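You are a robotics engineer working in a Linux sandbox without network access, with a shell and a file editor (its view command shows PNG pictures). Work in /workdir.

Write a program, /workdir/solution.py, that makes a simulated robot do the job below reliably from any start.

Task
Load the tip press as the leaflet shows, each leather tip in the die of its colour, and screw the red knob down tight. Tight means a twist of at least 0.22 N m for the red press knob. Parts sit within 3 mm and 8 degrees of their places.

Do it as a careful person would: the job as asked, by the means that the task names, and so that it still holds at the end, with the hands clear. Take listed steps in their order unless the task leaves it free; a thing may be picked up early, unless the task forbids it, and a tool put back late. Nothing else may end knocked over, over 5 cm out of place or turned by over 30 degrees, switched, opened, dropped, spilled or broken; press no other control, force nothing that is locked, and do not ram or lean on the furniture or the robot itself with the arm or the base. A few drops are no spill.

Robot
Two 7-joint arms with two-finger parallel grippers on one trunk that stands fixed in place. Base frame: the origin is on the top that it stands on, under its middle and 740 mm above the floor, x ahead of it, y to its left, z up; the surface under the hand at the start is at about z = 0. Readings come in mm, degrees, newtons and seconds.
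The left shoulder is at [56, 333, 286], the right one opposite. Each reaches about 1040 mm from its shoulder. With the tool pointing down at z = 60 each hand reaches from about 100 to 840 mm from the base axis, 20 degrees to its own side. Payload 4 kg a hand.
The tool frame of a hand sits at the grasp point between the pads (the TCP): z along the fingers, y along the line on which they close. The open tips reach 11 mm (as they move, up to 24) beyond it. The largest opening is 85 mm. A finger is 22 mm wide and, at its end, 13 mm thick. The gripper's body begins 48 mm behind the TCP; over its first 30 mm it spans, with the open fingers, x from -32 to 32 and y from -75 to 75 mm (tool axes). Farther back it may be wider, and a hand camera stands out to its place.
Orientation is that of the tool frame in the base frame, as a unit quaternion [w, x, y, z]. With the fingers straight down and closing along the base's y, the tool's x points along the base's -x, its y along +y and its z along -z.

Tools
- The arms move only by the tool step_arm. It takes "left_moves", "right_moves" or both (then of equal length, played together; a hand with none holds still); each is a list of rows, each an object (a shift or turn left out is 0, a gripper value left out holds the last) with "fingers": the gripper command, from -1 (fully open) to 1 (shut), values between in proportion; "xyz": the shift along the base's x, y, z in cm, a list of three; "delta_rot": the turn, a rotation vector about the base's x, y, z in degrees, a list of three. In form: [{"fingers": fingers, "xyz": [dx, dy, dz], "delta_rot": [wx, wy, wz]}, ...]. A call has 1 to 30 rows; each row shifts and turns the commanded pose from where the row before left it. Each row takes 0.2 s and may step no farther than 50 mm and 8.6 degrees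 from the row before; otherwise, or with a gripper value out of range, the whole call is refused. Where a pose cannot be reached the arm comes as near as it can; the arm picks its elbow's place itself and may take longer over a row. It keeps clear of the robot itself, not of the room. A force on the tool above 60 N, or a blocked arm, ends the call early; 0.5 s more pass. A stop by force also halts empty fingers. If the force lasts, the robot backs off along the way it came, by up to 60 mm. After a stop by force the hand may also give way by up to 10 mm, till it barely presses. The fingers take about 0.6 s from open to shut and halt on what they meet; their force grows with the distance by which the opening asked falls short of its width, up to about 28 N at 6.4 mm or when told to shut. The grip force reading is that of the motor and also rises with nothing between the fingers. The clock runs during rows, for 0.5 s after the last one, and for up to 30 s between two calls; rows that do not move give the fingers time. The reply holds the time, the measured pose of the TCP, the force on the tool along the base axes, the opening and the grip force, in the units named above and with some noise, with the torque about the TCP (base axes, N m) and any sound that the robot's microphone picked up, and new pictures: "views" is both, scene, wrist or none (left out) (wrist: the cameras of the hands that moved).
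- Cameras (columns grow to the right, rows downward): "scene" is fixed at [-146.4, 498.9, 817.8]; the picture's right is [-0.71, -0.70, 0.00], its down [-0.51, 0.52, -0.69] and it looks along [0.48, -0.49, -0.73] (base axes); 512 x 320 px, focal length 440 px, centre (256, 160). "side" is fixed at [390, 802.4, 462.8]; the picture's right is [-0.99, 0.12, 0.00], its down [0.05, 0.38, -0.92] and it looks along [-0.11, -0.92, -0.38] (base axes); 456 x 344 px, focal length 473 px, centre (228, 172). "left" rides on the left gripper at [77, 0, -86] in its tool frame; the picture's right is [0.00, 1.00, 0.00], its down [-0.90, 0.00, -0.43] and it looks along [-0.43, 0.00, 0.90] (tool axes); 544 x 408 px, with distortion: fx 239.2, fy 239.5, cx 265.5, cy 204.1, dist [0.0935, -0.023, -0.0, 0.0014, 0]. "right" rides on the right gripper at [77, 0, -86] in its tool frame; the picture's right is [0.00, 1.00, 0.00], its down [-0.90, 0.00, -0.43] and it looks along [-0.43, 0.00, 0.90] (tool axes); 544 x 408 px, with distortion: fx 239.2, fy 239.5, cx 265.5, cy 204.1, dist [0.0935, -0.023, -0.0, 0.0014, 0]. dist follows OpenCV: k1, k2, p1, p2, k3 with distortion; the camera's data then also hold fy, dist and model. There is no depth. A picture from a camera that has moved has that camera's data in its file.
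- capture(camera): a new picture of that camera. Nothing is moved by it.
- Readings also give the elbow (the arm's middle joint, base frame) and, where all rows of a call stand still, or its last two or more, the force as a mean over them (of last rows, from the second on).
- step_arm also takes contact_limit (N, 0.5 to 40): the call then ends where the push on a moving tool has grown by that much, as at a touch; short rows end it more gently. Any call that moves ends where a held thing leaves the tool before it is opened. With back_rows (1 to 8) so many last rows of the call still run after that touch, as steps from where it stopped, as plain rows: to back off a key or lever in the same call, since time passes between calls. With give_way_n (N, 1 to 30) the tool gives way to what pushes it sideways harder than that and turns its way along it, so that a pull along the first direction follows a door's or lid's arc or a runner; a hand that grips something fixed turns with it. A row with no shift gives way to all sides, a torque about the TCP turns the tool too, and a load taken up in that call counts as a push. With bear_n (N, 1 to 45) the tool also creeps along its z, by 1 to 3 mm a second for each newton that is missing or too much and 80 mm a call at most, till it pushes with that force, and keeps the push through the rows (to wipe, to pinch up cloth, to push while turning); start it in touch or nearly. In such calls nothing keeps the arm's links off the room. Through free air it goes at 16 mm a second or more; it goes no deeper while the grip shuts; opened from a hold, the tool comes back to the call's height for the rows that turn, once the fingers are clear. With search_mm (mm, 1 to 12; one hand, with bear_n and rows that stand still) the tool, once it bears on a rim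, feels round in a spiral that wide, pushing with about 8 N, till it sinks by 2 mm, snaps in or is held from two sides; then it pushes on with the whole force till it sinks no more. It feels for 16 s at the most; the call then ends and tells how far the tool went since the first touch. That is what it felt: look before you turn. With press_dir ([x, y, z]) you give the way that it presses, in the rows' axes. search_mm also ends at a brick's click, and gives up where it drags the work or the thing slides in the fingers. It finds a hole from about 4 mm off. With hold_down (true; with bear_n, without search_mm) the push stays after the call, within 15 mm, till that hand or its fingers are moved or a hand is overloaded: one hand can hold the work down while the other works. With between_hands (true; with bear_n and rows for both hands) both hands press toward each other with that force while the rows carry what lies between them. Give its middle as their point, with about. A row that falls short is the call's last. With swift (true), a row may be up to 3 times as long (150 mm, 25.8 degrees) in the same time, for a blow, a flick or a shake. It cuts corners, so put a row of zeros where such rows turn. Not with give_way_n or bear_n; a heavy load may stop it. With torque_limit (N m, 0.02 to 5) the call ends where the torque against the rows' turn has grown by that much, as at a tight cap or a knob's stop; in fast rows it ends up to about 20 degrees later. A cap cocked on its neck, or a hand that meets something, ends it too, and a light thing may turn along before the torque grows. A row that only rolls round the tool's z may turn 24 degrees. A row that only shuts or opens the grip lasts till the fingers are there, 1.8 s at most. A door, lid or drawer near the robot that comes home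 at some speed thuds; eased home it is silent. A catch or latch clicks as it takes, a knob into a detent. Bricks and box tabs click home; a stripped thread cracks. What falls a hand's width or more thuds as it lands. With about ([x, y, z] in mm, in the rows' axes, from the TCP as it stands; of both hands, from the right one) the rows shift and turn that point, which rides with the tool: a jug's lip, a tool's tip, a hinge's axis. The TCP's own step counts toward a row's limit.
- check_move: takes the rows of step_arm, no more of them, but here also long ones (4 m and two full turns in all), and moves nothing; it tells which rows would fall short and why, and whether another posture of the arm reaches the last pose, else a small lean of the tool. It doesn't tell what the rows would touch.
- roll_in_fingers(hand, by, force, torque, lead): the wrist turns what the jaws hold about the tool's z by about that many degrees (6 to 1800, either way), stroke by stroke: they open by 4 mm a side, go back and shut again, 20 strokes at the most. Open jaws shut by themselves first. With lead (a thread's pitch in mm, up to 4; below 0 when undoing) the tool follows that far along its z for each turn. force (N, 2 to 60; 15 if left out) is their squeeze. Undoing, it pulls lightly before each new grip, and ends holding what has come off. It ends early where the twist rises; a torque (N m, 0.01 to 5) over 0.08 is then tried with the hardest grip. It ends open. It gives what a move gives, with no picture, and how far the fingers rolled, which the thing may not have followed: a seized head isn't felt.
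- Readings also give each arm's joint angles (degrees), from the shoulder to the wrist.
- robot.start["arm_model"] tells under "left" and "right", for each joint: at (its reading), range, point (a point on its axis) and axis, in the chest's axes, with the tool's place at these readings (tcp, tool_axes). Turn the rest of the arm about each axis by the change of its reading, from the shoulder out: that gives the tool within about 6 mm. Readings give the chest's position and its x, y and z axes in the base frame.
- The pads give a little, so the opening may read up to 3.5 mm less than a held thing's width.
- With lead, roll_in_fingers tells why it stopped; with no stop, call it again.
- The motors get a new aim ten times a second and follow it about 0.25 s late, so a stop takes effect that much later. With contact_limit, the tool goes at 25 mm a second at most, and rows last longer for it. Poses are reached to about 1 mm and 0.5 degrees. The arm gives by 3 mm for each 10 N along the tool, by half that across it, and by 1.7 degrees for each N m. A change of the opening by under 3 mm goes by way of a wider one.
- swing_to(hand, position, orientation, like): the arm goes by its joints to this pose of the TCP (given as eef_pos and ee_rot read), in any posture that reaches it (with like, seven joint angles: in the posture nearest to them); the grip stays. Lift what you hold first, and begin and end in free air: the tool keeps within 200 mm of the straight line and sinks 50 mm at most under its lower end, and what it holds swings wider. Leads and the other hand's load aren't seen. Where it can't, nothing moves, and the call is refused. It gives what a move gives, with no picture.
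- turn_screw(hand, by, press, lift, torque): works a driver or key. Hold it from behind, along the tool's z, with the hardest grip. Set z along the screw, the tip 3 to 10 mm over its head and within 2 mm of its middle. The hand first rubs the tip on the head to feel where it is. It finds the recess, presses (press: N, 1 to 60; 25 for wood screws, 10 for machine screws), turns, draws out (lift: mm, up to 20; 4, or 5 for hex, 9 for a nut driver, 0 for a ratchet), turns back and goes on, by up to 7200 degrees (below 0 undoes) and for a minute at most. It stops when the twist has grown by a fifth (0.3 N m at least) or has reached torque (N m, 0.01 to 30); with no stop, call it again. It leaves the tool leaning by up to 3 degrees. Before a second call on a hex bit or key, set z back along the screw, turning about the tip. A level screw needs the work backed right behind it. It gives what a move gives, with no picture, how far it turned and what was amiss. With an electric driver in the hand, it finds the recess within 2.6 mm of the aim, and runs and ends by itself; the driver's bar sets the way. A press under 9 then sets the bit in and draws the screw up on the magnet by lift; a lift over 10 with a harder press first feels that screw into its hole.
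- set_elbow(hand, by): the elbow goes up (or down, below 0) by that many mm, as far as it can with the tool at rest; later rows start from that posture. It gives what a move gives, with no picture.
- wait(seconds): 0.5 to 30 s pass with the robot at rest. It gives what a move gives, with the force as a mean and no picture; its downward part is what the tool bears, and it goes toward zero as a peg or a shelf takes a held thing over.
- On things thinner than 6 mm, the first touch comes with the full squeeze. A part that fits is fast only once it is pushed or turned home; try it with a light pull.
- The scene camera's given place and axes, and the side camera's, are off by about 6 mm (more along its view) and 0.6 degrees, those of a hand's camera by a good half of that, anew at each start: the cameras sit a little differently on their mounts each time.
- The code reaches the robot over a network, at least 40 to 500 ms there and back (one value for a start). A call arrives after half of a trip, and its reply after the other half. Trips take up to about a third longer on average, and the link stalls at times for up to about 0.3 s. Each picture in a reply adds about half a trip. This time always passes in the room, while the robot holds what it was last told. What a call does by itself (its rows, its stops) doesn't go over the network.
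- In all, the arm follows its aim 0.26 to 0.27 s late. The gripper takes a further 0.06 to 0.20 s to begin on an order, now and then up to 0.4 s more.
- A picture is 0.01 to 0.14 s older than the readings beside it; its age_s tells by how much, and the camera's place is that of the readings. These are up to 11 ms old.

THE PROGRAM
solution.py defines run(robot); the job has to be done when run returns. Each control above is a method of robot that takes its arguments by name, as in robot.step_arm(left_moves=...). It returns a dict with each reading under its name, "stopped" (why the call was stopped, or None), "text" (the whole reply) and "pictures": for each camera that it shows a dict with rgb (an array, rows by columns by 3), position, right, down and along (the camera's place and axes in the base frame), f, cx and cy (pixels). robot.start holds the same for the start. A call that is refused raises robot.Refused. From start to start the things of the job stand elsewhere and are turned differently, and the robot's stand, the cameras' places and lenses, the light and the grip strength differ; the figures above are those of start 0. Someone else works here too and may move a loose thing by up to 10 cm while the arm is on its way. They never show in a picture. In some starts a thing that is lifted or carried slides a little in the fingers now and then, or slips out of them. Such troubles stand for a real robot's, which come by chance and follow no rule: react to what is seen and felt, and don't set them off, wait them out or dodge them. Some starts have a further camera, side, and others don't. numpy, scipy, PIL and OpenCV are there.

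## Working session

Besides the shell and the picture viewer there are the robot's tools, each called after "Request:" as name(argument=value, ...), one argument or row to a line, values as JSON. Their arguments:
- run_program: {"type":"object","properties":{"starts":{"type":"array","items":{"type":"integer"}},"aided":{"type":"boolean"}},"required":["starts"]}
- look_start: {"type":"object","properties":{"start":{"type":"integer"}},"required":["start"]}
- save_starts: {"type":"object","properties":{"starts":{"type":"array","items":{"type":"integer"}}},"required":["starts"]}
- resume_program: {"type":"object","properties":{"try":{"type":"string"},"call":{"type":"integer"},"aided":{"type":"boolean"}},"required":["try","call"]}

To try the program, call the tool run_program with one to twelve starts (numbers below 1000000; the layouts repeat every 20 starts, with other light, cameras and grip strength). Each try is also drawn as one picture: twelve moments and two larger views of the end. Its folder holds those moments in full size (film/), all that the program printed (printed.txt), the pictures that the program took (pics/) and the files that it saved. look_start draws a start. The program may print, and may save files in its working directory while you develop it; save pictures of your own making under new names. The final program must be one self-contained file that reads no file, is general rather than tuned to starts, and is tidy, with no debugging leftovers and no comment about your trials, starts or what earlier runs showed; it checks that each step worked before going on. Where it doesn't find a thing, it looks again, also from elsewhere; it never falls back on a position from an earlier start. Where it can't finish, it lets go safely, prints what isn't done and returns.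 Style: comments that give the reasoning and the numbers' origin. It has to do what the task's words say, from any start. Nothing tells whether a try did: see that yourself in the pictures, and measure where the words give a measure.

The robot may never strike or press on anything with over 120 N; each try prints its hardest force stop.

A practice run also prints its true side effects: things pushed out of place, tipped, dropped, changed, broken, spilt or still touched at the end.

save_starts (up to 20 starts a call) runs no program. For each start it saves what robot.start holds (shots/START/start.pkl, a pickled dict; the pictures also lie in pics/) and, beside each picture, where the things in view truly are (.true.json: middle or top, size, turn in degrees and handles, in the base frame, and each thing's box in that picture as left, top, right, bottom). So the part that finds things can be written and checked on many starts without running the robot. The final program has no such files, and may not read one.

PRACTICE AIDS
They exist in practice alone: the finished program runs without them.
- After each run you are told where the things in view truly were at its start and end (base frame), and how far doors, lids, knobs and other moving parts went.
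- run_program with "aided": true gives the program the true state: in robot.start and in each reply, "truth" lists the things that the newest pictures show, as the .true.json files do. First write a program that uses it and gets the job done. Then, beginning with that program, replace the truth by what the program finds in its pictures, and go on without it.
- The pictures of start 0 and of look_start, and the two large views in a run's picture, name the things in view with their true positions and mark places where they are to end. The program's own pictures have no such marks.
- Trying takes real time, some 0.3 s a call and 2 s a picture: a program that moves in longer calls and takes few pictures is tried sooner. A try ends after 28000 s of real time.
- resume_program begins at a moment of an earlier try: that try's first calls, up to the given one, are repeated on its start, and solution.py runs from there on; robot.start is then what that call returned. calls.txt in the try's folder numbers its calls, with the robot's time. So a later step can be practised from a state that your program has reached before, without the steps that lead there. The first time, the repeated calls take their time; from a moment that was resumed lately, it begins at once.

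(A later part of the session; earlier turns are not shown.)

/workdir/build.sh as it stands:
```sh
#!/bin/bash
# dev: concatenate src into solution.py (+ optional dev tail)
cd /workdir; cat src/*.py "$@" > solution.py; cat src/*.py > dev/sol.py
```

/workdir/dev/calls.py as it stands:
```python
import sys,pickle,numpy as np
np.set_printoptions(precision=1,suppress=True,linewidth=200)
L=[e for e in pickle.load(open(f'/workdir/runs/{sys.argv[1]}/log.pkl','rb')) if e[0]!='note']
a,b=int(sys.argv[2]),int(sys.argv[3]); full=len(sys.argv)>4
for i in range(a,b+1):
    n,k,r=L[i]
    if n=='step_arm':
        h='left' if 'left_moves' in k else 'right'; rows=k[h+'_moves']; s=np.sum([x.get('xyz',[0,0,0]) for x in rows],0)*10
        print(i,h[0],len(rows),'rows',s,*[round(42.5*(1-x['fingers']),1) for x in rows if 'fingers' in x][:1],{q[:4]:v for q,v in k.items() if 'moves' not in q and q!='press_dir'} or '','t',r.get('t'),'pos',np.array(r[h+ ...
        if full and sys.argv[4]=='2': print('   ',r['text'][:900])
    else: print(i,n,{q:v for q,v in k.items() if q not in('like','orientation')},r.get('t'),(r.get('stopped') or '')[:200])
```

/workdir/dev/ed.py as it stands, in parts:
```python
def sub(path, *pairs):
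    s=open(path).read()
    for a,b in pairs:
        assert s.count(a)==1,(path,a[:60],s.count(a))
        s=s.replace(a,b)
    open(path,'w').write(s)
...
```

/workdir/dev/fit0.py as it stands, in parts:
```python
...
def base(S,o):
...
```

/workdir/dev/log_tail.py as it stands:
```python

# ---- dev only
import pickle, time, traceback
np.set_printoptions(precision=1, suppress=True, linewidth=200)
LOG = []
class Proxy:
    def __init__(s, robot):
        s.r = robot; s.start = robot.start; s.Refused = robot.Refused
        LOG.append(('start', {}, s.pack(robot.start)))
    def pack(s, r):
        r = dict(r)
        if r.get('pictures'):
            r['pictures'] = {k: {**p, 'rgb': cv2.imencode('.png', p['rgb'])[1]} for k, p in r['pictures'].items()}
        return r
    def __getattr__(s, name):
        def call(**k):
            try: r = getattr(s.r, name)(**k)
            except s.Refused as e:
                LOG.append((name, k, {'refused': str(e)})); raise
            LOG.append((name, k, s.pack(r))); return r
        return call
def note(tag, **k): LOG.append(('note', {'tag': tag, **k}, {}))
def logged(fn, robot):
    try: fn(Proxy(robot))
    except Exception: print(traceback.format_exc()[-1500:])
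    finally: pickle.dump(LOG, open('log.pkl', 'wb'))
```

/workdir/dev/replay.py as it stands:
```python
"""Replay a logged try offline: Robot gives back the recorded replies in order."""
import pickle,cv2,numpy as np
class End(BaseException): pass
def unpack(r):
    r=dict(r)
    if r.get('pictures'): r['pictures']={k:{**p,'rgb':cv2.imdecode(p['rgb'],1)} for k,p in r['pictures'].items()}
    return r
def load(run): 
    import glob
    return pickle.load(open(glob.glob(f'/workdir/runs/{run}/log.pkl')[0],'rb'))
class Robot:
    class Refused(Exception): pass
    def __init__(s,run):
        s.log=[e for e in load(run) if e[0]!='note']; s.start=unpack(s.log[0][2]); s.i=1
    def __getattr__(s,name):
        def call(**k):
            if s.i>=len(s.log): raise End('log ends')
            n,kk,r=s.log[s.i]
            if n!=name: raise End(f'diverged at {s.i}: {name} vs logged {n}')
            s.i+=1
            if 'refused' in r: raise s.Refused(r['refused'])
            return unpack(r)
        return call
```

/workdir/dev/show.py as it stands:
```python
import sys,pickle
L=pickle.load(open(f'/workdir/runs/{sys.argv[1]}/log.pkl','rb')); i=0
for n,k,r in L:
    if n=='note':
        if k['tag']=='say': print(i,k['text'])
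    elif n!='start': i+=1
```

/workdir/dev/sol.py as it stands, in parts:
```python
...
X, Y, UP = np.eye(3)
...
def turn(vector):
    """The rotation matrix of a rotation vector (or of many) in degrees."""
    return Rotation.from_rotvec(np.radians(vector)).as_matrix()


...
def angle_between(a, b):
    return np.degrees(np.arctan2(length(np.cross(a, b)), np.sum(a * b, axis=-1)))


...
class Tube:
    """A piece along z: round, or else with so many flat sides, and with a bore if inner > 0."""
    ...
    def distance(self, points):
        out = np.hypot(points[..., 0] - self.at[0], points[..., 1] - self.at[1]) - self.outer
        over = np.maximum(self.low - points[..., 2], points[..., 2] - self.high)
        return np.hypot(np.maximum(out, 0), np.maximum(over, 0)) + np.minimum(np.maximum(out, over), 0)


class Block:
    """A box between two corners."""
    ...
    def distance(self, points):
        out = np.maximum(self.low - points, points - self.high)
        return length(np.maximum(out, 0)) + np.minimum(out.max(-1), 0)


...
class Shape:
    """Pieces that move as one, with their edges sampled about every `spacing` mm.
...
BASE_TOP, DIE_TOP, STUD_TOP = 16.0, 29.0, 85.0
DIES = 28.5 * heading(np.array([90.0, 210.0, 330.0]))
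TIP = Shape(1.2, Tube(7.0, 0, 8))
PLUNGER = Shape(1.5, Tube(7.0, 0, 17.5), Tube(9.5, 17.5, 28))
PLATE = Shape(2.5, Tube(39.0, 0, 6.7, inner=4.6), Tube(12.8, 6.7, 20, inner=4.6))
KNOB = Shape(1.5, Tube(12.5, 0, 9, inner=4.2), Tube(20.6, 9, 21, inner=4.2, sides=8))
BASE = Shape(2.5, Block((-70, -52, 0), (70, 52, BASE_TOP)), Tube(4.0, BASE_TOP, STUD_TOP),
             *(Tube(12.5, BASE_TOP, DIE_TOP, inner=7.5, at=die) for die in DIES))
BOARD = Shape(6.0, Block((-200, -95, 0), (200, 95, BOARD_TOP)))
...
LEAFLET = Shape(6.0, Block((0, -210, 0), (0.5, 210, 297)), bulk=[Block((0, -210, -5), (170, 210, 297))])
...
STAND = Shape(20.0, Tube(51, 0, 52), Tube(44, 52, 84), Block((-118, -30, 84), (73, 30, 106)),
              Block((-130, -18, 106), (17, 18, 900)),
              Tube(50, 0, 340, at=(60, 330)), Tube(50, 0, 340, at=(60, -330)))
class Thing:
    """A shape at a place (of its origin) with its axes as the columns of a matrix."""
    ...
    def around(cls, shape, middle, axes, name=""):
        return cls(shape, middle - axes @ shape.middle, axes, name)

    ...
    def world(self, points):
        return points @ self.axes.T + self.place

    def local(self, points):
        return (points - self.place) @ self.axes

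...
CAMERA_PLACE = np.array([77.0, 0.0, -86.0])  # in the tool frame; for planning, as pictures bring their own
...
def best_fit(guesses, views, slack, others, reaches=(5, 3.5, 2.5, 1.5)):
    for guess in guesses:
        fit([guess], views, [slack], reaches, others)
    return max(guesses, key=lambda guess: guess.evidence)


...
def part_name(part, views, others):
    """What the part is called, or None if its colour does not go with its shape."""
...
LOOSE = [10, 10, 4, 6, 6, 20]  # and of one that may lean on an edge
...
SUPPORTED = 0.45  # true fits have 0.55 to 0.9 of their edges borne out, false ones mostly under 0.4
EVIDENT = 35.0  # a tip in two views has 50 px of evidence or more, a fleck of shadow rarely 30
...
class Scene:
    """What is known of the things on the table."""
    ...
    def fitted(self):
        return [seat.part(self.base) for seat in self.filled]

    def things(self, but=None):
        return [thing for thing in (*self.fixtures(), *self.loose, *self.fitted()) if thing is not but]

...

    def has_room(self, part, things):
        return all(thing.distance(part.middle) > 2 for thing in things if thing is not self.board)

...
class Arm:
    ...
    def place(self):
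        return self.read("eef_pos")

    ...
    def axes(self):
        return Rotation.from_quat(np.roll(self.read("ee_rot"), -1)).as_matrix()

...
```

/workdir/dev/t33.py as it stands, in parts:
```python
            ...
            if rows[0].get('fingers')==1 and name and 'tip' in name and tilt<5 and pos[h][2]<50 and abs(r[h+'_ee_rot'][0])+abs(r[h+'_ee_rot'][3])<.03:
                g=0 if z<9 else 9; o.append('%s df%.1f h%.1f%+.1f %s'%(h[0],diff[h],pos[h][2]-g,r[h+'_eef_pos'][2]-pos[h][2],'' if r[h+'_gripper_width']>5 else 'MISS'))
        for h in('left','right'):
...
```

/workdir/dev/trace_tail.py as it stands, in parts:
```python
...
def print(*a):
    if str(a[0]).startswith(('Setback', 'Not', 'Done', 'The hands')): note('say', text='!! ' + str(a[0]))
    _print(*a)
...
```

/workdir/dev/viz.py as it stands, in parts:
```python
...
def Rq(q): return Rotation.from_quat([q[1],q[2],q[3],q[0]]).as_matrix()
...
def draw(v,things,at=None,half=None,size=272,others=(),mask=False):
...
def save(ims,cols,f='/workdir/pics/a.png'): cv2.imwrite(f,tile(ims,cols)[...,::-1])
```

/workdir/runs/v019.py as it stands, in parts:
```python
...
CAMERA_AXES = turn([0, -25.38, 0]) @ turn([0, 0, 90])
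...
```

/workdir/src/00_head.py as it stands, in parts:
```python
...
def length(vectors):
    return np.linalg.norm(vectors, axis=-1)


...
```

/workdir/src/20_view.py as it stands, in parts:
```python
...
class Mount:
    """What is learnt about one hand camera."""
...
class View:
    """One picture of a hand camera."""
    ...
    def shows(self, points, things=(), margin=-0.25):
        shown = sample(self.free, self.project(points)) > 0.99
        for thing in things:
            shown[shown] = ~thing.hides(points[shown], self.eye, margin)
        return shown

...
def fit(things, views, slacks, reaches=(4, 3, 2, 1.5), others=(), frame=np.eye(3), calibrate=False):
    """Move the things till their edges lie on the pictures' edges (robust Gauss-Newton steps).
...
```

Request:
run_program(
  starts=[133,134,135,136,137,138,140,141,142,146,159,150],
)

```text
start 133: the program ran to its end; ended at 1443 s after 604 calls; force stops 0; side effects: none; picture: runs/027_start133/film.png
truly, at the start (base frame, mm): tip press base middle [364.0, 1.0, 52.0], turned 170.0 degrees; blue leather tip middle [336.0, 235.0, 4.0], turned 86.0 degrees; brass plunger middle [146.0, 51.0, 14.0], turned 13.0 degrees; brown leather tip middle [162.0, 209.0, 4.0], turned 81.0 degrees; brass plunger middle [251.0, 270.0, 14.0], turned 131.0 degrees; black leather tip middle [213.0, 75.0, 4.0], turned 155.0 degrees; brass plunger middle [263.0, -71.0, 23.0], turned 148.0 degrees; pressure plate middle [140.0, -78.0, 10.0], turned -123.0 degrees; red press knob middle [115.0, -186.0, 11.0], turned 149.0 degrees; tip press leaflet middle [599.0, 50.0, 133.0], turned -91.0 degrees; tip press board middle [335.0, -15.0, 5.0], turned -86.0 degrees
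truly, at the end (base frame, mm): tip press base middle [365.0, 1.0, 52.0], turned 169.0 degrees; brass plunger middle [344.0, 19.0, 47.0], turned -83.0 degrees; brass plunger middle [391.0, 11.0, 47.0], turned -22.0 degrees; brass plunger middle [359.0, -26.0, 47.0], turned 123.0 degrees; pressure plate middle [365.0, 2.0, 71.0], turned -103.0 degrees; red press knob middle [365.0, 1.0, 91.0], turned -164.0 degrees
Setback: the left hand was stopped: stopped in row 6 (left hand): the held thing left the tool; the commanded pose is now the measured one.
Setback: the black tip cannot be seated as it is held.
set aside black tip [ 330.2 -150.9   13.2] lean 0 tilt 0
Setback: the left hand did not get to [359. -31. 122.]: stopped in row 9 (left hand): the held thing left the tool; the commanded pose is now the measured one.
set aside plunger [ 329.1 -150.6   23.8] lean 45.0 tilt 15
Done: the press is loaded and its knob is tight.

start 134: the program ran to its end; ended at 1278 s after 529 calls; force stops 0; side effects: none; picture: runs/027_start134/film.png
truly, at the start (base frame, mm): tip press base middle [300.0, -27.0, 52.0], turned 118.0 degrees; blue leather tip middle [142.0, 51.0, 4.0], turned -98.0 degrees; brass plunger middle [91.0, 113.0, 14.0], turned -26.0 degrees; brown leather tip middle [129.0, -69.0, 4.0], turned 58.0 degrees; brass plunger middle [200.0, 229.0, 14.0], turned 7.0 degrees; black leather tip middle [86.0, -45.0, 4.0], turned 37.0 degrees; brass plunger middle [260.0, 193.0, 9.0], turned 168.0 degrees; pressure plate middle [325.0, -213.0, 19.0], turned 28.0 degrees; red press knob middle [223.0, -201.0, 20.0], turned 80.0 degrees; tip press leaflet middle [500.0, -16.0, 133.0], turned -89.0 degrees; tip press board middle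 [279.0, -31.0, 5.0], turned -91.0 degrees
truly, at the end (base frame, mm): tip press base middle [300.0, -27.0, 52.0], turned 118.0 degrees; blue leather tip middle [324.0, -42.0, 29.0], turned -175.0 degrees; brass plunger middle [276.0, -41.0, 47.0], turned 62.0 degrees; brown leather tip middle [276.0, -41.0, 29.0], turned -166.0 degrees; brass plunger middle [324.0, -42.0, 47.0], turned 172.0 degrees; black leather tip middle [302.0, 1.0, 29.0], turned 108.0 degrees; brass plunger middle [301.0, 1.0, 47.0], turned -132.0 degrees; pressure plate middle [300.0, -28.0, 71.0], turned 27.0 degrees; red press knob middle [300.0, -27.0, 91.0], turned 88.0 degrees
Setback: the left hand did not get to [276. -39. 110.]: stopped in row 30 (left hand): the held thing left the tool; the commanded pose is now the measured one.
set aside plunger [240.5 119.6  25.7] lean 45.0 tilt 15
Done: the press is loaded and its knob is tight.

start 135: the program ran to its end; ended at 1131 s after 474 calls; force stops 0; side effects: none; picture: runs/027_start135/film.png
truly, at the start (base frame, mm): tip press base middle [337.0, -60.0, 52.0], turned 139.0 degrees; blue leather tip middle [428.0, 74.0, 4.0], turned 96.0 degrees; brass plunger middle [336.0, 213.0, 14.0], turned 94.0 degrees; brown leather tip middle [144.0, -188.0, 4.0], turned -157.0 degrees; brass plunger middle [156.0, -1.0, 14.0], turned 5.0 degrees; black leather tip middle [423.0, 145.0, 4.0], turned -18.0 degrees; brass plunger middle [305.0, 75.0, 23.0], turned 164.0 degrees; pressure plate middle [141.0, -89.0, 10.0], turned 117.0 degrees; red press knob middle [233.0, -309.0, 11.0], turned 75.0 degrees; tip press leaflet middle [565.0, -75.0, 133.0], turned -87.0 degrees; tip press board middle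 [318.0, -60.0, 5.0], turned -90.0 degrees
truly, at the end (base frame, mm): tip press base middle [337.0, -60.0, 52.0], turned 139.0 degrees; blue leather tip middle [364.0, -66.0, 29.0], turned -90.0 degrees; brass plunger middle [319.0, -81.0, 47.0], turned -52.0 degrees; brown leather tip middle [318.0, -82.0, 29.0], turned 84.0 degrees; brass plunger middle [327.0, -34.0, 47.0], turned 129.0 degrees; black leather tip middle [327.0, -34.0, 29.0], turned 43.0 degrees; brass plunger middle [364.0, -65.0, 47.0], turned -116.0 degrees; pressure plate middle [336.0, -60.0, 71.0], turned 168.0 degrees; red press knob middle [337.0, -60.0, 91.0], turned 38.0 degrees
Done: the press is loaded and its knob is tight.

start 136: the program ran to its end; ended at 1194 s after 480 calls; force stops 0; side effects: none; picture: runs/027_start136/film.png
truly, at the start (base frame, mm): tip press base middle [199.0, 49.0, 48.0], turned 71.0 degrees; blue leather tip middle [229.0, -81.0, 13.0], turned 71.0 degrees; brass plunger middle [338.0, 40.0, 23.0], turned -97.0 degrees; brown leather tip middle [320.0, 363.0, 4.0], turned -48.0 degrees; brass plunger middle [215.0, 267.0, 14.0], turned 148.0 degrees; black leather tip middle [314.0, -37.0, 13.0], turned 26.0 degrees; brass plunger middle [369.0, 119.0, 23.0], turned 66.0 degrees; pressure plate middle [109.0, -119.0, 10.0], turned -127.0 degrees; red press knob middle [88.0, 98.0, 11.0], turned -126.0 degrees; tip press leaflet middle [590.0, 37.0, 133.0], turned -87.0 degrees; tip press board middle [321.0, 30.0, 5.0], turned -93.0 degrees
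truly, at the end (base frame, mm): tip press base middle [198.0, 50.0, 48.0], turned 72.0 degrees; brass plunger middle [219.0, 69.0, 45.0], turned -9.0 degrees; brown leather tip middle [173.0, 59.0, 22.0], turned 127.0 degrees; brass plunger middle [172.0, 59.0, 40.0], turned 114.0 degrees; brass plunger middle [204.0, 23.0, 44.0], turned 78.0 degrees; pressure plate middle [196.0, 51.0, 67.0], turned -96.0 degrees; red press knob middle [194.0, 51.0, 87.0], turned -173.0 degrees
Done: the press is loaded and its knob is tight.

start 137: the program ran to its end; ended at 2287 s after 802 calls; force stops 0; side effects: none; picture: runs/027_start137/film.png
truly, at the start (base frame, mm): tip press base middle [313.0, -10.0, 52.0], turned -90.0 degrees; blue leather tip middle [404.0, 246.0, 4.0], turned 123.0 degrees; brass plunger middle [272.0, 112.0, 23.0], turned -156.0 degrees; brown leather tip middle [242.0, 226.0, 4.0], turned 160.0 degrees; brass plunger middle [290.0, 202.0, 14.0], turned -156.0 degrees; black leather tip middle [135.0, -80.0, 4.0], turned 31.0 degrees; brass plunger middle [395.0, 4.0, 23.0], turned 10.0 degrees; pressure plate middle [400.0, -195.0, 19.0], turned 0.0 degrees; red press knob middle [228.0, -247.0, 11.0], turned 7.0 degrees; tip press leaflet middle [578.0, -56.0, 133.0], turned -91.0 degrees; tip press board middle [318.0, -10.0, 5.0], turned -90.0 degrees
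truly, at the end (base frame, mm): tip press base middle [313.0, -10.0, 52.0], turned -90.0 degrees; blue leather tip middle [404.0, 246.0, 4.0], turned 123.0 degrees; brass plunger middle [272.0, 112.0, 23.0], turned -156.0 degrees; brown leather tip middle [299.0, -34.0, 39.0], turned 139.0 degrees; brass plunger middle [290.0, 202.0, 14.0], turned -156.0 degrees; black leather tip middle [135.0, -80.0, 4.0], turned 31.0 degrees; brass plunger middle [395.0, 4.0, 23.0], turned 10.0 degrees; pressure plate middle [400.0, -195.0, 19.0], turned 0.0 degrees; red press knob middle [228.0, -247.0, 11.0], turned 7.0 degrees
Setback: the right hand did not get to [342. -10. 111.]: stopped in row 18 (right hand): the held thing left the tool; the commanded pose is now the measured one.
Setback: no brown tip can be found that a hand could take.
Setback: no brown tip can be found that a hand could take.
Setback: no brown tip can be found that a hand could take.
Not done: brown tip, blue tip, black tip, plunger, plunger, plunger, plate, knob still to be put in, and the knob is not tight.

start 138: the program ran to its end; ended at 1351 s after 569 calls; force stops 0; side effects: none; picture: runs/027_start138/film.png
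truly, at the start (base frame, mm): tip press base middle [352.0, 36.0, 52.0], turned -42.0 degrees; brass plunger middle [118.0, 139.0, 14.0], turned 88.0 degrees; brown leather tip middle [257.0, 338.0, 4.0], turned 174.0 degrees; brass plunger middle [432.0, 193.0, 14.0], turned 95.0 degrees; black leather tip middle [197.0, 125.0, 4.0], turned 82.0 degrees; brass plunger middle [80.0, 229.0, 14.0], turned 98.0 degrees; pressure plate middle [384.0, -130.0, 16.0], turned -61.0 degrees; red press knob middle [171.0, 46.0, 11.0], turned 56.0 degrees; tip press leaflet middle [566.0, 65.0, 133.0], turned -87.0 degrees; tip press board middle [318.0, 90.0, 5.0], turned -90.0 degrees
truly, at the end (base frame, mm): tip press base middle [353.0, 36.0, 52.0], turned -42.0 degrees; brass plunger middle [361.0, 10.0, 47.0], turned -135.0 degrees; brass plunger middle [326.0, 42.0, 47.0], turned 52.0 degrees; brass plunger middle [371.0, 57.0, 47.0], turned 146.0 degrees; pressure plate middle [353.0, 36.0, 71.0], turned -41.0 degrees; red press knob middle [353.0, 36.0, 91.0], turned 55.0 degrees
Setback: the right hand did not get to [353.  36. 172.]: stopped in row 1 (right hand): the held thing left the tool; the commanded pose is now the measured one.
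Done: the press is loaded and its knob is tight.

start 140: the program ran to its end; ended at 1155 s after 482 calls; force stops 0; side effects: none; picture: runs/027_start140/film.png
truly, at the start (base frame, mm): tip press base middle [308.0, -32.0, 52.0], turned -93.0 degrees; blue leather tip middle [385.0, -78.0, 13.0], turned 60.0 degrees; brass plunger middle [406.0, 209.0, 14.0], turned 76.0 degrees; brown leather tip middle [256.0, 237.0, 4.0], turned 10.0 degrees; brass plunger middle [313.0, 223.0, 14.0], turned 146.0 degrees; black leather tip middle [222.0, -3.0, 13.0], turned 27.0 degrees; brass plunger middle [149.0, 96.0, 14.0], turned 22.0 degrees; pressure plate middle [338.0, -271.0, 15.0], turned 108.0 degrees; red press knob middle [245.0, -203.0, 20.0], turned -36.0 degrees; tip press leaflet middle [582.0, 73.0, 133.0], turned -90.0 degrees; tip press board middle [313.0, -33.0, 5.0], turned -93.0 degrees
truly, at the end (base frame, mm): tip press base middle [310.0, -30.0, 52.0], turned -93.0 degrees; brass plunger middle [295.0, -53.0, 47.0], turned 59.0 degrees; brown leather tip middle [338.0, -31.0, 29.0], turned 145.0 degrees; brass plunger middle [338.0, -31.0, 47.0], turned 158.0 degrees; black leather tip middle [295.0, -53.0, 29.0], turned 7.0 degrees; brass plunger middle [297.0, -5.0, 47.0], turned -55.0 degrees; pressure plate middle [310.0, -30.0, 71.0], turned 160.0 degrees; red press knob middle [310.0, -30.0, 91.0], turned -52.0 degrees
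Done: the press is loaded and its knob is tight.

start 141: the program ran to its end; ended at 1200 s after 514 calls; force stops 0; side effects: none; picture: runs/027_start141/film.png
truly, at the start (base frame, mm): tip press base middle [260.0, -54.0, 52.0], turned 57.0 degrees; blue leather tip middle [135.0, 166.0, 4.0], turned -154.0 degrees; brass plunger middle [397.0, -2.0, 23.0], turned 118.0 degrees; brown leather tip middle [315.0, 59.0, 13.0], turned 14.0 degrees; brass plunger middle [432.0, -146.0, 14.0], turned 178.0 degrees; black leather tip middle [431.0, -71.0, 4.0], turned -135.0 degrees; brass plunger middle [410.0, 209.0, 14.0], turned -124.0 degrees; pressure plate middle [421.0, -305.0, 10.0], turned 42.0 degrees; red press knob middle [237.0, -256.0, 20.0], turned -143.0 degrees; tip press leaflet middle [568.0, 43.0, 133.0], turned -88.0 degrees; tip press board middle [318.0, -60.0, 5.0], turned -90.0 degrees
truly, at the end (base frame, mm): tip press base middle [260.0, -54.0, 52.0], turned 57.0 degrees; blue leather tip middle [258.0, -82.0, 29.0], turned -42.0 degrees; brass plunger middle [236.0, -39.0, 47.0], turned 101.0 degrees; brown leather tip middle [236.0, -39.0, 29.0], turned -92.0 degrees; brass plunger middle [285.0, -41.0, 47.0], turned -155.0 degrees; black leather tip middle [285.0, -41.0, 29.0], turned 75.0 degrees; brass plunger middle [258.0, -83.0, 47.0], turned 158.0 degrees; pressure plate middle [260.0, -55.0, 71.0], turned 115.0 degrees; red press knob middle [260.0, -54.0, 91.0], turned -102.0 degrees
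Done: the press is loaded and its knob is tight.

start 142: the program ran to its end; ended at 1468 s after 622 calls; force stops 0; side effects: none; picture: runs/027_start142/film.png
truly, at the start (base frame, mm): tip press base middle [278.0, -63.0, 52.0], turned 97.0 degrees; blue leather tip middle [296.0, -258.0, 13.0], turned -164.0 degrees; brass plunger middle [473.0, -159.0, 9.0], turned 14.0 degrees; brown leather tip middle [256.0, 174.0, 4.0], turned -111.0 degrees; brass plunger middle [384.0, 159.0, 14.0], turned -138.0 degrees; black leather tip middle [312.0, 202.0, 4.0], turned -101.0 degrees; brass plunger middle [320.0, 163.0, 14.0], turned -137.0 degrees; pressure plate middle [221.0, -280.0, 17.0], turned 98.0 degrees; red press knob middle [136.0, 2.0, 11.0], turned -166.0 degrees; tip press leaflet middle [596.0, -123.0, 133.0], turned -97.0 degrees; tip press board middle [313.0, -70.0, 5.0], turned -93.0 degrees
truly, at the end (base frame, mm): tip press base middle [277.0, -63.0, 52.0], turned 97.0 degrees; brass plunger middle [288.0, -38.0, 47.0], turned 38.0 degrees; brass plunger middle [250.0, -68.0, 47.0], turned 35.0 degrees; pressure plate middle [277.0, -64.0, 71.0], turned 159.0 degrees; red press knob middle [277.0, -63.0, 91.0], turned 99.0 degrees
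Setback: the left hand did not get to [295. -86. 122.]: stopped in row 13 (left hand): the held thing left the tool; the commanded pose is now the measured one.
Setback: the right hand did not get to [373. 167.  81.]: stopped in row 24 (right hand): the held thing left the tool; the commanded pose is now the measured one.
set aside plunger [359.8 269.8  15.5] lean 45.0 tilt 0
set aside plunger [ 330.2 -211.1   24.1] lean 45.0 tilt 0
Done: the press is loaded and its knob is tight.

start 146: the program ran to its end; ended at 1825 s after 766 calls; force stops 0; side effects: none; picture: runs/027_start146/film.png
truly, at the start (base frame, mm): tip press base middle [263.0, 40.0, 52.0], turned -90.0 degrees; blue leather tip middle [346.0, 89.0, 13.0], turned 12.0 degrees; brass plunger middle [259.0, 303.0, 14.0], turned -149.0 degrees; brown leather tip middle [314.0, 250.0, 7.0], turned 3.0 degrees; brass plunger middle [105.0, 249.0, 9.0], turned -158.0 degrees; black leather tip middle [123.0, -26.0, 4.0], turned 41.0 degrees; brass plunger middle [76.0, 155.0, 14.0], turned 91.0 degrees; pressure plate middle [174.0, -204.0, 10.0], turned 86.0 degrees; red press knob middle [234.0, 156.0, 20.0], turned -151.0 degrees; tip press leaflet middle [488.0, 29.0, 133.0], turned -88.0 degrees; tip press board middle [268.0, 40.0, 5.0], turned -90.0 degrees
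truly, at the end (base frame, mm): tip press base middle [263.0, 40.0, 52.0], turned -90.0 degrees; blue leather tip middle [249.0, 64.0, 29.0], turned 18.0 degrees; brass plunger middle [249.0, 64.0, 47.0], turned 166.0 degrees; brass plunger middle [249.0, 15.0, 47.0], turned -94.0 degrees; black leather tip middle [248.0, 15.0, 29.0], turned -84.0 degrees; brass plunger middle [291.0, 39.0, 47.0], turned -176.0 degrees; pressure plate middle [262.0, 39.0, 71.0], turned 75.0 degrees; red press knob middle [263.0, 40.0, 91.0], turned 177.0 degrees
set aside brown tip [269.6 -91.5  17. ] lean 15.0 tilt 30
Setback: the right hand did not get to [249.  65. 110.]: stopped in row 15 (right hand): the held thing left the tool; the commanded pose is now the measured one.
Setback: the blue tip does not go in.
set aside blue tip [240.9 -90.2  12. ] lean 0 tilt 0
Setback: the blue tip is not in its seat.
Setback: the right hand was stopped: stopped in row 6 (right hand): the held thing left the tool; the commanded pose is now the measured one.
set aside plunger [ 360.5 -299.2   12.8] lean -30.0 tilt 0
Done: the press is loaded and its knob is tight.

start 159: the program ran to its end; ended at 1520 s after 552 calls; force stops 0; side effects: none; picture: runs/027_start159/film.png
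truly, at the start (base frame, mm): tip press base middle [263.0, -10.0, 52.0], turned -90.0 degrees; blue leather tip middle [103.0, 12.0, 4.0], turned 24.0 degrees; brass plunger middle [185.0, 124.0, 23.0], turned 10.0 degrees; brown leather tip middle [88.0, 147.0, 4.0], turned 25.0 degrees; brass plunger middle [225.0, 180.0, 23.0], turned -177.0 degrees; black leather tip middle [278.0, 87.0, 13.0], turned -47.0 degrees; brass plunger middle [186.0, 215.0, 9.0], turned -14.0 degrees; pressure plate middle [322.0, -198.0, 19.0], turned 25.0 degrees; red press knob middle [92.0, -99.0, 11.0], turned -136.0 degrees; tip press leaflet middle [537.0, 11.0, 133.0], turned -79.0 degrees; tip press board middle [268.0, -10.0, 5.0], turned -90.0 degrees
truly, at the end (base frame, mm): tip press base middle [264.0, -7.0, 52.0], turned -90.0 degrees; brass plunger middle [250.0, 17.0, 47.0], turned 115.0 degrees; brass plunger middle [292.0, -6.0, 47.0], turned -162.0 degrees; brass plunger middle [250.0, -31.0, 47.0], turned 3.0 degrees; pressure plate middle [264.0, -6.0, 71.0], turned 46.0 degrees; red press knob middle [264.0, -7.0, 91.0], turned -134.0 degrees
Setback: the right hand did not get to [245.  19. 113.]: no way there is free.
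set aside blue tip [ 389.3 -301.     4. ] lean -30 tilt 0
set aside plunger [ 390.3 -298.8   14.9] lean 45.0 tilt 14
Done: the press is loaded and its knob is tight.

start 150: the program ran to its end; ended at 1295 s after 550 calls; force stops 0; side effects: none; picture: runs/027_start150/film.png
truly, at the start (base frame, mm): tip press base middle [264.0, -97.0, 50.0], turned 0.0 degrees; blue leather tip middle [273.0, 95.0, 13.0], turned 143.0 degrees; brass plunger middle [301.0, 177.0, 14.0], turned -91.0 degrees; brown leather tip middle [437.0, -87.0, 4.0], turned -73.0 degrees; brass plunger middle [163.0, -111.0, 14.0], turned 101.0 degrees; black leather tip middle [249.0, 214.0, 4.0], turned -20.0 degrees; brass plunger middle [200.0, 82.0, 9.0], turned -124.0 degrees; pressure plate middle [339.0, -283.0, 16.0], turned 83.0 degrees; red press knob middle [426.0, -177.0, 14.0], turned 89.0 degrees; tip press leaflet middle [585.0, 32.0, 133.0], turned -97.0 degrees; tip press board middle [318.0, -60.0, 5.0], turned -90.0 degrees
truly, at the end (base frame, mm): tip press base middle [262.0, -96.0, 50.0], turned 0.0 degrees; blue leather tip middle [238.0, -110.0, 27.0], turned 18.0 degrees; brass plunger middle [262.0, -68.0, 46.0], turned -121.0 degrees; brown leather tip middle [263.0, -68.0, 28.0], turned -160.0 degrees; brass plunger middle [286.0, -110.0, 46.0], turned -154.0 degrees; brass plunger middle [238.0, -110.0, 45.0], turned 130.0 degrees; pressure plate middle [261.0, -96.0, 70.0], turned 81.0 degrees; red press knob middle [261.0, -96.0, 90.0], turned 136.0 degrees; cue butt leaflet middle [599.0, 853.0, 513.0], turned -90.0 degrees
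set aside plunger [270.6  90.9  24.3] lean 45.0 tilt 15
Done: the press is loaded and its knob is tight.
```

```bash
cd /workdir/dev; python3 show.py 027_start137 | cut -c1-150 | head -12; python3 calls.py 027_start137 88 92 | cut -c1-200; echo; python3 show.py 027_start146 | grep -n "" | sed -n '18,85p' | cut -c1-120; cat > t35.py <<'E'
"""close-ups of a place in RUN: t35 RUN x y z half first last"""
from viz import *
import replay,sys
L=[e for e in replay.load(sys.argv[1])]; p=np.array(sys.argv[2:5],float); half=float(sys.argv[5]); a,b=int(sys.argv[6]),int(sys.argv[7])
sv=[e for e in L if e[0]=='note' and e[1]['tag']=='survey'][0][1]
M={h:Mount() for h in('left','right')}
for h,m in zip(M,sv['mounts']): M[h].error,M[h].grey,M[h].wood=m
V=[]; rd={}
for i,(n,k,r) in enumerate(e for e in L if e[0]!='note'):
    if n=='capture':
        if a<=i<=b:
            h=k['camera']; v=View(replay.unpack(r)['pictures'][h],M[h],np.array(rd[h+'_eef_pos']),Rq(rd[h+'_ee_rot']),rd[h+'_gripper_width']); v.i=i; V.append(v)
    else: rd.update(r)
V=[v for v in V if v.shows(p[None])[0]]; V.sort(key=lambda v:length(v.eye-p)); U=[]
for v in V:
    if all(length(v.eye-u.eye)>45 for u in U): U.append(v)
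U=sorted(U[:8],key=lambda v:v.i); print([(u.i,np.round(u.eye).tolist()) for u in U])
save([np.uint8(255*(draw(v,[],p,half,size=250)/255.)**.7) for v in U],4)
E
python3 t35.py 027_start137 299 -34 39 45 92 400
```

```text
73 survey base [313.5 -10.3  51.1] 0.68 ['plate', 'blue tip', 'knob', 'black tip', 'plunger', 'brown tip', 'plunger', 'plunger']
80 located brown tip [241.8 225.8   3.9] tilt 0 0.74
95 picked right held [ 0.2  0.  27.9] lam 0 w 14.1 sup 0.82
98 !! Setback: the right hand did not get to [342. -10. 111.]: stopped in row 18 (right hand): the held thing left the tool; the commanded pose is now
332 !! Setback: no brown tip can be found that a hand could take.
566 !! Setback: no brown tip can be found that a hand could take.
799 !! Setback: no brown tip can be found that a hand could take.
802 !! Not done: brown tip, blue tip, black tip, plunger, plunger, plunger, plate, knob still to be put in, and the knob is not tight.
88 r 27 rows [-280.8  304.6 -124.7]  t 217.0 pos [243.5 224.8  72.4] F [ 0.4 -0.3  0.5] w 29.0 J [ 60  53 -24  73  22  59 139] 
89 capture {'camera': 'right'} None 
90 r 2 rows [ -1.9   1.6 -14.7]  t 218.4 pos [242.  225.9  57. ] F [ 0.6 -0.3 -0.1] w 29.0 J [ 61  54 -22  74  21  57 139] 
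91 r 7 rows [ -0.4   0.5 -22.3] {'cont': 4.0} t 220.5 pos [240.7 227.3  34. ] F [ 0.   0.2 -0.2] w 28.2 J [ 61  56 -21  74  22  55 138] 
92 r 3 rows [ 0.9 -0.9 -3.3] {'cont': 4.0} t 221.8 pos [241.9 226.4  31.3] F [ 0.5 -1.2  0.7] w 28.8 J [ 61  56 -21  74  22  54 138] 

18:161 !! Setback: the right hand did not get to [249.  65. 110.]: stopped in row 15 (right hand): the held thing left t
19:182 located blue tip [297.9  73.7  28.1] tilt 0 0.87
20:192 picked left held [-0.5  0.  27.4] lam 0 w 13.7 sup 0.86
21:197   held shift [-0.6  0.1  0. ] turn [-0.  0.  0.] 0.68
22:197   base shift [ 1.6 -1.1 -0. ] 0.57 0.83
23:199   held shift [0.  0.2 0. ] turn [-0.  0. -0.] 0.48
24:199   base shift [-0.1  0.1  0. ] -0.19 0.79
25:206   feel (tool xy) [ 7.4 -1.9  0.8] F [ 0.8 -0.2  4.5] 
26:213   feel (tool xy) [-0.2 -0.5 -1.2] F [ 0.9 -0.5  4.3] 
27:221   feel (tool xy) [ 0.1 -0.4 -1.2] F [-1.3 -1.2  3.6] 
28:222   feel (tool xy) [ 0.1 -0.4 -1.2] F [-2.  -1.7  4. ] 
29:230   feel (tool xy) [-0.  -1.1 -1.2] F [ 0.3 -0.   3.7] 
30:238   feel (tool xy) [-0.8 -1.1 -1.1] F [ 0.7 -0.   4.2] 
31:246   feel (tool xy) [-0.  -1.  -1.2] F [ 0.5 -0.1  4.3] 
32:254   feel (tool xy) [ 0.4 -1.  -1.1] F [-1.3  0.5  3.9] 
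33:262   feel (tool xy) [-0.8 -0.3 -1.1] F [ 0.9 -1.1  4. ] 
34:270   feel (tool xy) [-1.  -0.8 -1. ] F [0.7 0.1 4.3] 
35:278   feel (tool xy) [-0.7 -1.2 -1. ] F [ 0.7 -0.1  4. ] 
36:286   feel (tool xy) [-0.4 -1.2 -1.2] F [-0.2  1.1  3.3] 
37:287   feel (tool xy) [-0.4 -1.3 -1.2] F [0.2 2.7 4.2] 
38:288 !! Setback: the blue tip does not go in.
39:291   held shift [-0.1  1.1  0. ] turn [ 0.   0.1 -0. ] 0.78
40:297 set aside blue tip [240.9 -90.2  12. ] lean 0 tilt 0
41:301   base shift [ 0.3  0.1 -0.1] -0.07 0.72
42:301 seated blue tip False t 654.4
43:301 !! Setback: the blue tip is not in its seat.
44:308 located blue tip [241.  -89.8  13. ] tilt 0 0.81
45:318 picked left held [ 0.5  0.  27.9] lam 0 w 13.9 sup 0.9
46:321   held shift [0.4 0.4 0. ] turn [ 0. -0.  0.] 0.63
47:321   base shift [-0.8 -0.7 -0.2] -0.07 0.76
48:323   held shift [-0.1 -1.1  0. ] turn [0. 0. 0.] 0.64
49:323   base shift [-0.   0.3 -0.2] 0.03 0.75
50:327   feel (tool xy) [-7.2 -4.   2.7] F [-0.6 -0.4  3.8] 
51:334   feel (tool xy) [1.  0.3 0.5] F [ 1.5 -1.4  3.4] 
52:340   base shift [ 0.1 -0.2 -0.1] 0.11 0.7
53:340 seated blue tip True t 727.1
54:346 located black tip [123.5 -25.7   4. ] tilt 0 0.84
55:356 picked left held [ 8.2  0.  28.2] lam 15 w 14.0 sup 0.78
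56:359   held shift [-1.1  0.3  0. ] turn [ 0.  0. -0.] 0.47
57:359   base shift [0.4 1.1 0. ] -0.07 0.84
58:361   held shift [ 0.4 -0.7  0. ] turn [-0.   0.1  0. ] 0.47
59:361   base shift [ 0.1 -0.1  0.1] 0.05 0.78
60:368   feel (tool xy) [7.7 0.4 4.7] F [-1.9  0.5  3.2] 
61:374   feel (tool xy) [ 1.1 -0.3 -0.3] F [-0.1  0.9  3.8] 
62:381   base shift [-0.4  0.3 -0.1] -0.16 0.76
63:381 seated black tip True t 800.8
64:394 located plunger [ 75.3 155.8  13.9] tilt 0 0.64
65:404 !! Setback: the right hand was stopped: stopped in row 6 (right hand): the held thing left the tool; the commande
66:424 located plunger [ 79.7 155.9  13.9] tilt 0 0.68
67:434 picked left held [ 6.2  0.  39.5] lam 15 w 18.7 sup 0.66
68:437   held shift [-0.1  0.3 -0. ] turn [-0.  0.  0.] 0.64
69:437   base shift [-0.7 -1.3 -0. ] 0.36 0.86
70:439   held shift [ 0.4 -0.5 -0. ] turn [ 0.   0.1 -0. ] 0.74
71:439   base shift [0.3 0.2 0.1] 0.04 0.86
72:446   feel (tool xy) [5.7 1.4 3.6] F [-1.  -0.4  3. ] 
73:451   feel (tool xy) [ 1.5 -0.2 -3.8] F [-1.  -0.5  2.6] 
74:460   base shift [-0.   0.4  0.1] -0.21 0.8
75:460 seated plunger True t 975.3
76:466 located plunger [106.2 248.4   8.9] tilt 82 0.68
77:481 picked right held [ 4.5  0.  37.8] lam 30 w 18.5 sup 0.85
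78:482   held shift [0.2 1.  0. ] turn [-0.  -0.1  0. ] 0.72
79:490 set aside plunger [ 360.5 -299.2   12.8] lean -30.0 tilt 0
80:499 located plunger [259.8 303.   13.9] tilt 0 0.62
81:510 picked left held [ 6.2  0.  40.4] lam 15 w 18.7 sup 0.71
82:513   held shift [-1.2 -0.8  0. ] turn [-0.  -0.3  0. ] 0.7
83:513   base shift [ 0.4  0.1 -0.2] -0.01 0.7
84:515   held shift [ 0.5  0.4 -0. ] turn [-0.1  0.2  0. ] 0.68
85:515   base shift [ 0.2  0.2 -0.1] 0.32 0.67
[(114, [406.0, -112.0, 161.0]), (150, [238.0, -6.0, 199.0]), (157, [242.0, -90.0, 197.0]), (171, [361.0, -35.0, 129.0]), (187, [97.0, -75.0, 133.0]), (375, [455.0, -39.0, 132.0]), (381, [302.0, 43.0, 132.0]), (389, [239.0, -150.0, 193.0])]
```

View /workdir/pics/a.png

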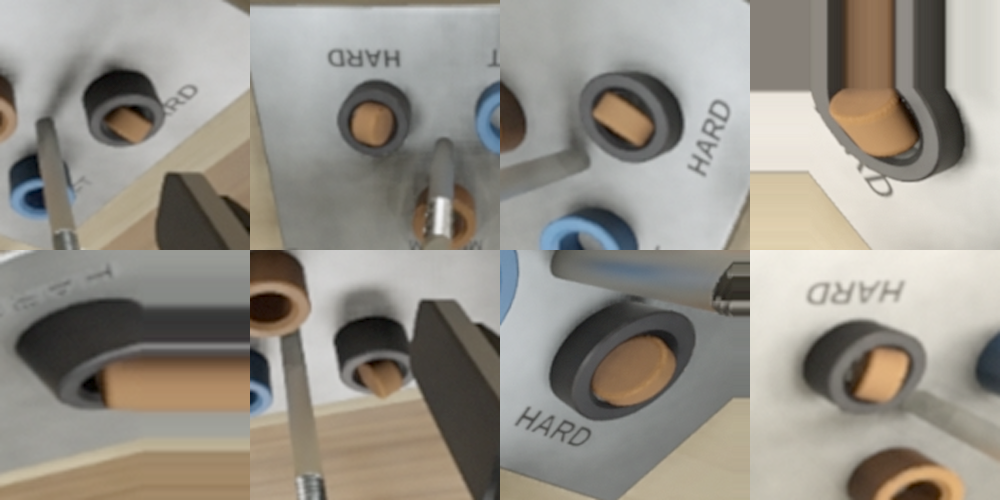

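```bash
cd /workdir/dev
cat > data6.py <<'E'
from viz import *
import replay,sys
np.set_printoptions(precision=1,suppress=True,linewidth=200)
SH={'tip':TIP,'plunger':PLUNGER,'plate':PLATE,'knob':KNOB,'base':BASE,'board':BOARD,'leaflet':LEAFLET,'':STAND}
def load(run,a=0,b=9999):
    L=replay.load(run); sv=[e for e in L if e[0]=='note' and e[1]['tag']=='survey'][0][1]
    M={h:Mount() for h in('left','right')}
    for h,m in zip(M,sv['mounts']): M[h].error,M[h].grey,M[h].wood=m
    S=Scene()
    for n,p,ax,_ in sv['things'][1:]:
        t=Thing(SH[n.split(' ')[-1]],p,ax,n)
        if n in('base','board','leaflet'): setattr(S,n,t)
        else: S.loose.append(t)
    V=[]; rd={}
    for i,(n,k,r) in enumerate(e for e in L if e[0]!='note'):
        if n=='capture':
            if a<=i<=b:
                h=k['camera']; v=View(replay.unpack(r)['pictures'][h],M[h],np.array(rd[h+'_eef_pos']),Rq(rd[h+'_ee_rot']),rd[h+'_gripper_width']); v.i=i; V.append(v)
        else: rd.update(r)
    return S,V
E
cat > t36.py <<'E'
from data6 import *
R={}
for run in ['027_start133','027_start135','027_start137','027_start140','027_start141']:
    S,V=load(run,30,73); V=[v for v in V if length(v.eye-S.base.middle)<300]
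    for dt,st,bt,ri in [(29,85,16,7.5),(30,85,16,7.5),(30,86,16,7.5),(31,86,16,7.5),(30,86,17,7.5),(30,86,16,10.5),(30,86,16,9.5),(30,86,16,8.5)]:
        sh=Shape(2.5,Block((-70,-52,0),(70,52,bt)),Tube(4.0,bt,st),*(Tube(12.5,bt,dt,inner=ri,at=d) for d in DIES))
        b=Thing(sh,S.base.place,S.base.axes); fit([b],V,[LOOSE],(3,2,1.5,1.5))
        R.setdefault((dt,st,bt,ri),[]).append((b.support*100,b.evidence,b.place[2]))
for k,v in R.items(): print(k,np.mean(v,0))
E
python3 t36.py; python3 t33.py 027 2>&1 | cut -c1-200 | head -3
```

```text
(29, 85, 16, 7.5) [  70.8 4922.8    8.4]
(30, 85, 16, 7.5) [  71.  4941.5    8. ]
(30, 86, 16, 7.5) [  70.8 4923.9    8. ]
(31, 86, 16, 7.5) [  69.1 4691.7    7.6]
(30, 86, 17, 7.5) [  70.8 4931.5    7.4]
(30, 86, 16, 10.5) [  62.7 4131.5    8.1]
(30, 86, 16, 9.5) [  64.6 4291.2    8. ]
(30, 86, 16, 8.5) [  69.  4789.9    8.1]
Traceback (most recent call last):
  File "/workdir/dev/t33.py", line 15, in <module>
    h=k['camera']; p=r['pictures'][h]; A=np.c_[p['right'],p['down'],p['along']]@CAMERA_AXES.T; diff[h]=(np.array(p['position'])-A@CAMERA_PLACE-pos[h])[2]
```

```bash
cd /workdir; PYTHONPATH=dev python3 - <<'E'
from ed import *
sub('src/30_find.py',
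('''    def has_room(self, part, things):''','''    def find_wedged(self, views, near):
        """Add the tips that have fallen on the mouth of a die near a place, and stick there aslant or on edge."""
        for mouth in self.base.world(DIES + DIE_TOP * UP):
            known = self.things(self.board)
            if length((mouth - near)[:2]) < 35 and all(part.distance(mouth) > 3 for part in (*self.loose, *self.fitted())):
                guesses = [Thing.around(TIP, mouth + rise * UP, turn(yaw * UP) @ turn(tilt * Y))
                           for tilt, rise in ((25, 4), (55, 2), (90, 1)) for yaw in range(0, 180 if tilt == 90 else 360, 20)]
                part = best_fit(guesses, views, [2, 2, 1, 10, 10, 10], known, (4, 3, 2, 1.5))
                part.name = part_name(part, views, known)
                if part.name and part.support > SUPPORTED + 0.1 and part.evidence > EVIDENT:
                    self.loose.append(part)

    def has_room(self, part, things):'''))
sub('dev/t33.py',("A=np.c_[p['right'],p['down'],p['along']]@CAMERA_AXES.T; diff[h]=(np.array(p['position'])-A@CAMERA_PLACE-pos[h])[2]","diff[h]=0"),("'%s df%.1f h%.1f%+.1f %s'%(h[0],diff[h],","'%s h%.1f%+.1f %s'%(h[0],"))
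E
./build.sh dev/log_tail.py dev/trace_tail.py; cd dev; cat > t37.py <<'E'
from data6 import *
import sol,time
run=sys.argv[1]; S,V=load(run,int(sys.argv[2]),int(sys.argv[3])); S.loose=[]
c=S.base.world(DIE_TOP*UP)
good=lambda v: v.shows(c[None])[0] and length(v.eye-c)<260 and angle_between(c-v.eye,v.axes[:,2])<30
pairs=[(a,b) for a,b in zip(V,V[1:]) if good(a) and good(b) and b.i-a.i<8]
bf=sol.best_fit; out=[]
def f(*a,**k):
    p=bf(*a,**k); out.append(p); return p
sol.best_fit=f
for a,b in pairs[:int(sys.argv[4])]:
    out.clear(); S.loose=[]; t=time.time(); S.find_wedged([a,b],c)
    print(a.i,b.i,' | '.join(f'{p.name} s{p.support:.2f} e{p.evidence:.0f} t{angle_between(p.axis,UP):.0f} z{S.base.local(p.middle)[2]:.1f}' for p in out),f'{time.time()-t:.0f}s')
E
python3 t37.py 027_start137 30 800 12; python3 t33.py 027 | cut -c1-200
```

```text
39 42 brown tip s0.72 e43 t18 z32.4 | blue tip s0.67 e50 t26 z31.7 | black tip s0.69 e47 t30 z31.6 9s
42 45 brown tip s0.71 e47 t18 z33.0 | blue tip s0.71 e54 t20 z32.1 | black tip s0.63 e34 t19 z33.2 8s
45 48 brown tip s0.78 e57 t19 z31.6 | blue tip s0.75 e48 t28 z31.3 | black tip s0.55 e26 t50 z30.6 7s
48 52 brown tip s0.71 e60 t40 z32.2 | blue tip s0.76 e40 t30 z32.4 | black tip s0.63 e41 t31 z32.9 8s
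60 63 brown tip s0.73 e42 t20 z32.2 | blue tip s0.70 e45 t23 z32.4 | black tip s0.57 e34 t32 z33.5 7s
63 66 brown tip s0.72 e52 t19 z32.4 | blue tip s0.78 e51 t19 z32.5 | black tip s0.63 e41 t52 z31.0 8s
109 114 brown tip s0.71 e51 t26 z31.5 | None s0.83 e62 t18 z31.5 | brown tip s0.73 e71 t17 z31.1 7s
150 154 brown tip s0.67 e40 t57 z31.2 | blue tip s0.75 e64 t27 z31.5 | brown tip s0.78 e72 t23 z31.3 7s
371 375 brown tip s0.70 e47 t20 z30.8 | blue tip s0.76 e71 t25 z30.8 | brown tip s0.76 e73 t19 z31.5 7s
606 610 brown tip s0.64 e40 t21 z30.7 | blue tip s0.81 e75 t25 z30.4 | brown tip s0.76 e73 t17 z31.1 8s
133 r h27.3+0.3  rim1.6 d3.7 n3 z25.2 | l h28.0+0.0  | r h27.9+0.4  rim1.5 d3.9 n2 z25.4 | r h26.9-0.1  | r h27.9+0.1  rim1.6 d3.6 n3 z25.3
134 l h27.6+0.1  | r h26.9+0.0  rim1.6 d2.6 n2 z25.3 | r h27.5+0.0  rim1.8 d3.7 n2 z25.0 rim5.6 d6.8 n2 z27.5
135 l h27.6+0.5  rim1.6 d3.8 n2 z25.2 | r h28.1+0.1  rim1.8 d3.8 n2 z25.3 | l h28.1+0.0  rim1.9 d3.8 n3 z25.2
136 l h27.5+0.1  rim1.8 d3.1 n2 z18.7 | l h27.3+0.0  rim0.7 d3.1 n2 z22.7 | r h27.7+0.0  rim2.1 d3.4 n2 z23.3
137 r h27.6+0.2 
138 r h27.7-0.2  rim1.4 d2.5 n2 z25.8 rim4.1 d6.5 n2 z27.3 | r h28.3+0.2  rim1.8 d4.4 n3 z25.1
140 r h28.3-0.1  rim1.2 d3.9 n2 z25.1 | r h27.5+0.1  rim1.6 d3.2 n2 z25.4 | l h28.2-0.1  rim1.8 d3.6 n2 z25.3
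141 l h28.8-0.1  rim1.4 d4.1 n2 z25.3 | r h27.4-0.1  rim1.8 d3.4 n2 z25.2 | r h27.7+0.3  rim1.7 d3.8 n2 z25.3
142 r h28.7-0.1  rim1.6 d4.3 n2 z25.3 | l h27.4+0.0  rim1.7 d3.4 n4 z25.2 | l h27.7+0.1  rim1.9 d3.7 n2 z25.2
146 l h27.5+0.4  rim1.3 d3.5 n2 z25.1 | r h27.5+0.4  rim0.8 d2.0 n13 z25.2 | l h28.7-0.9  rim2.7 d2.1 n2 z26.9 rim4.7 d5.0 n2 z27.2
150 r h27.8+0.1  rim1.3 d2.1 n2 z25.7 | l h27.3+0.1  rim1.5 d3.1 n3 z23.6 | r h27.3-0.1  rim1.6 d2.9 n2 z24.7
159 r h27.6+0.2  rim1.3 d3.4 n3 z25.4 | r h26.8+0.1  rim1.4 d2.6 n3 z25.2 | l h27.2+0.1  rim1.3 d2.6 n3 z25.4
```

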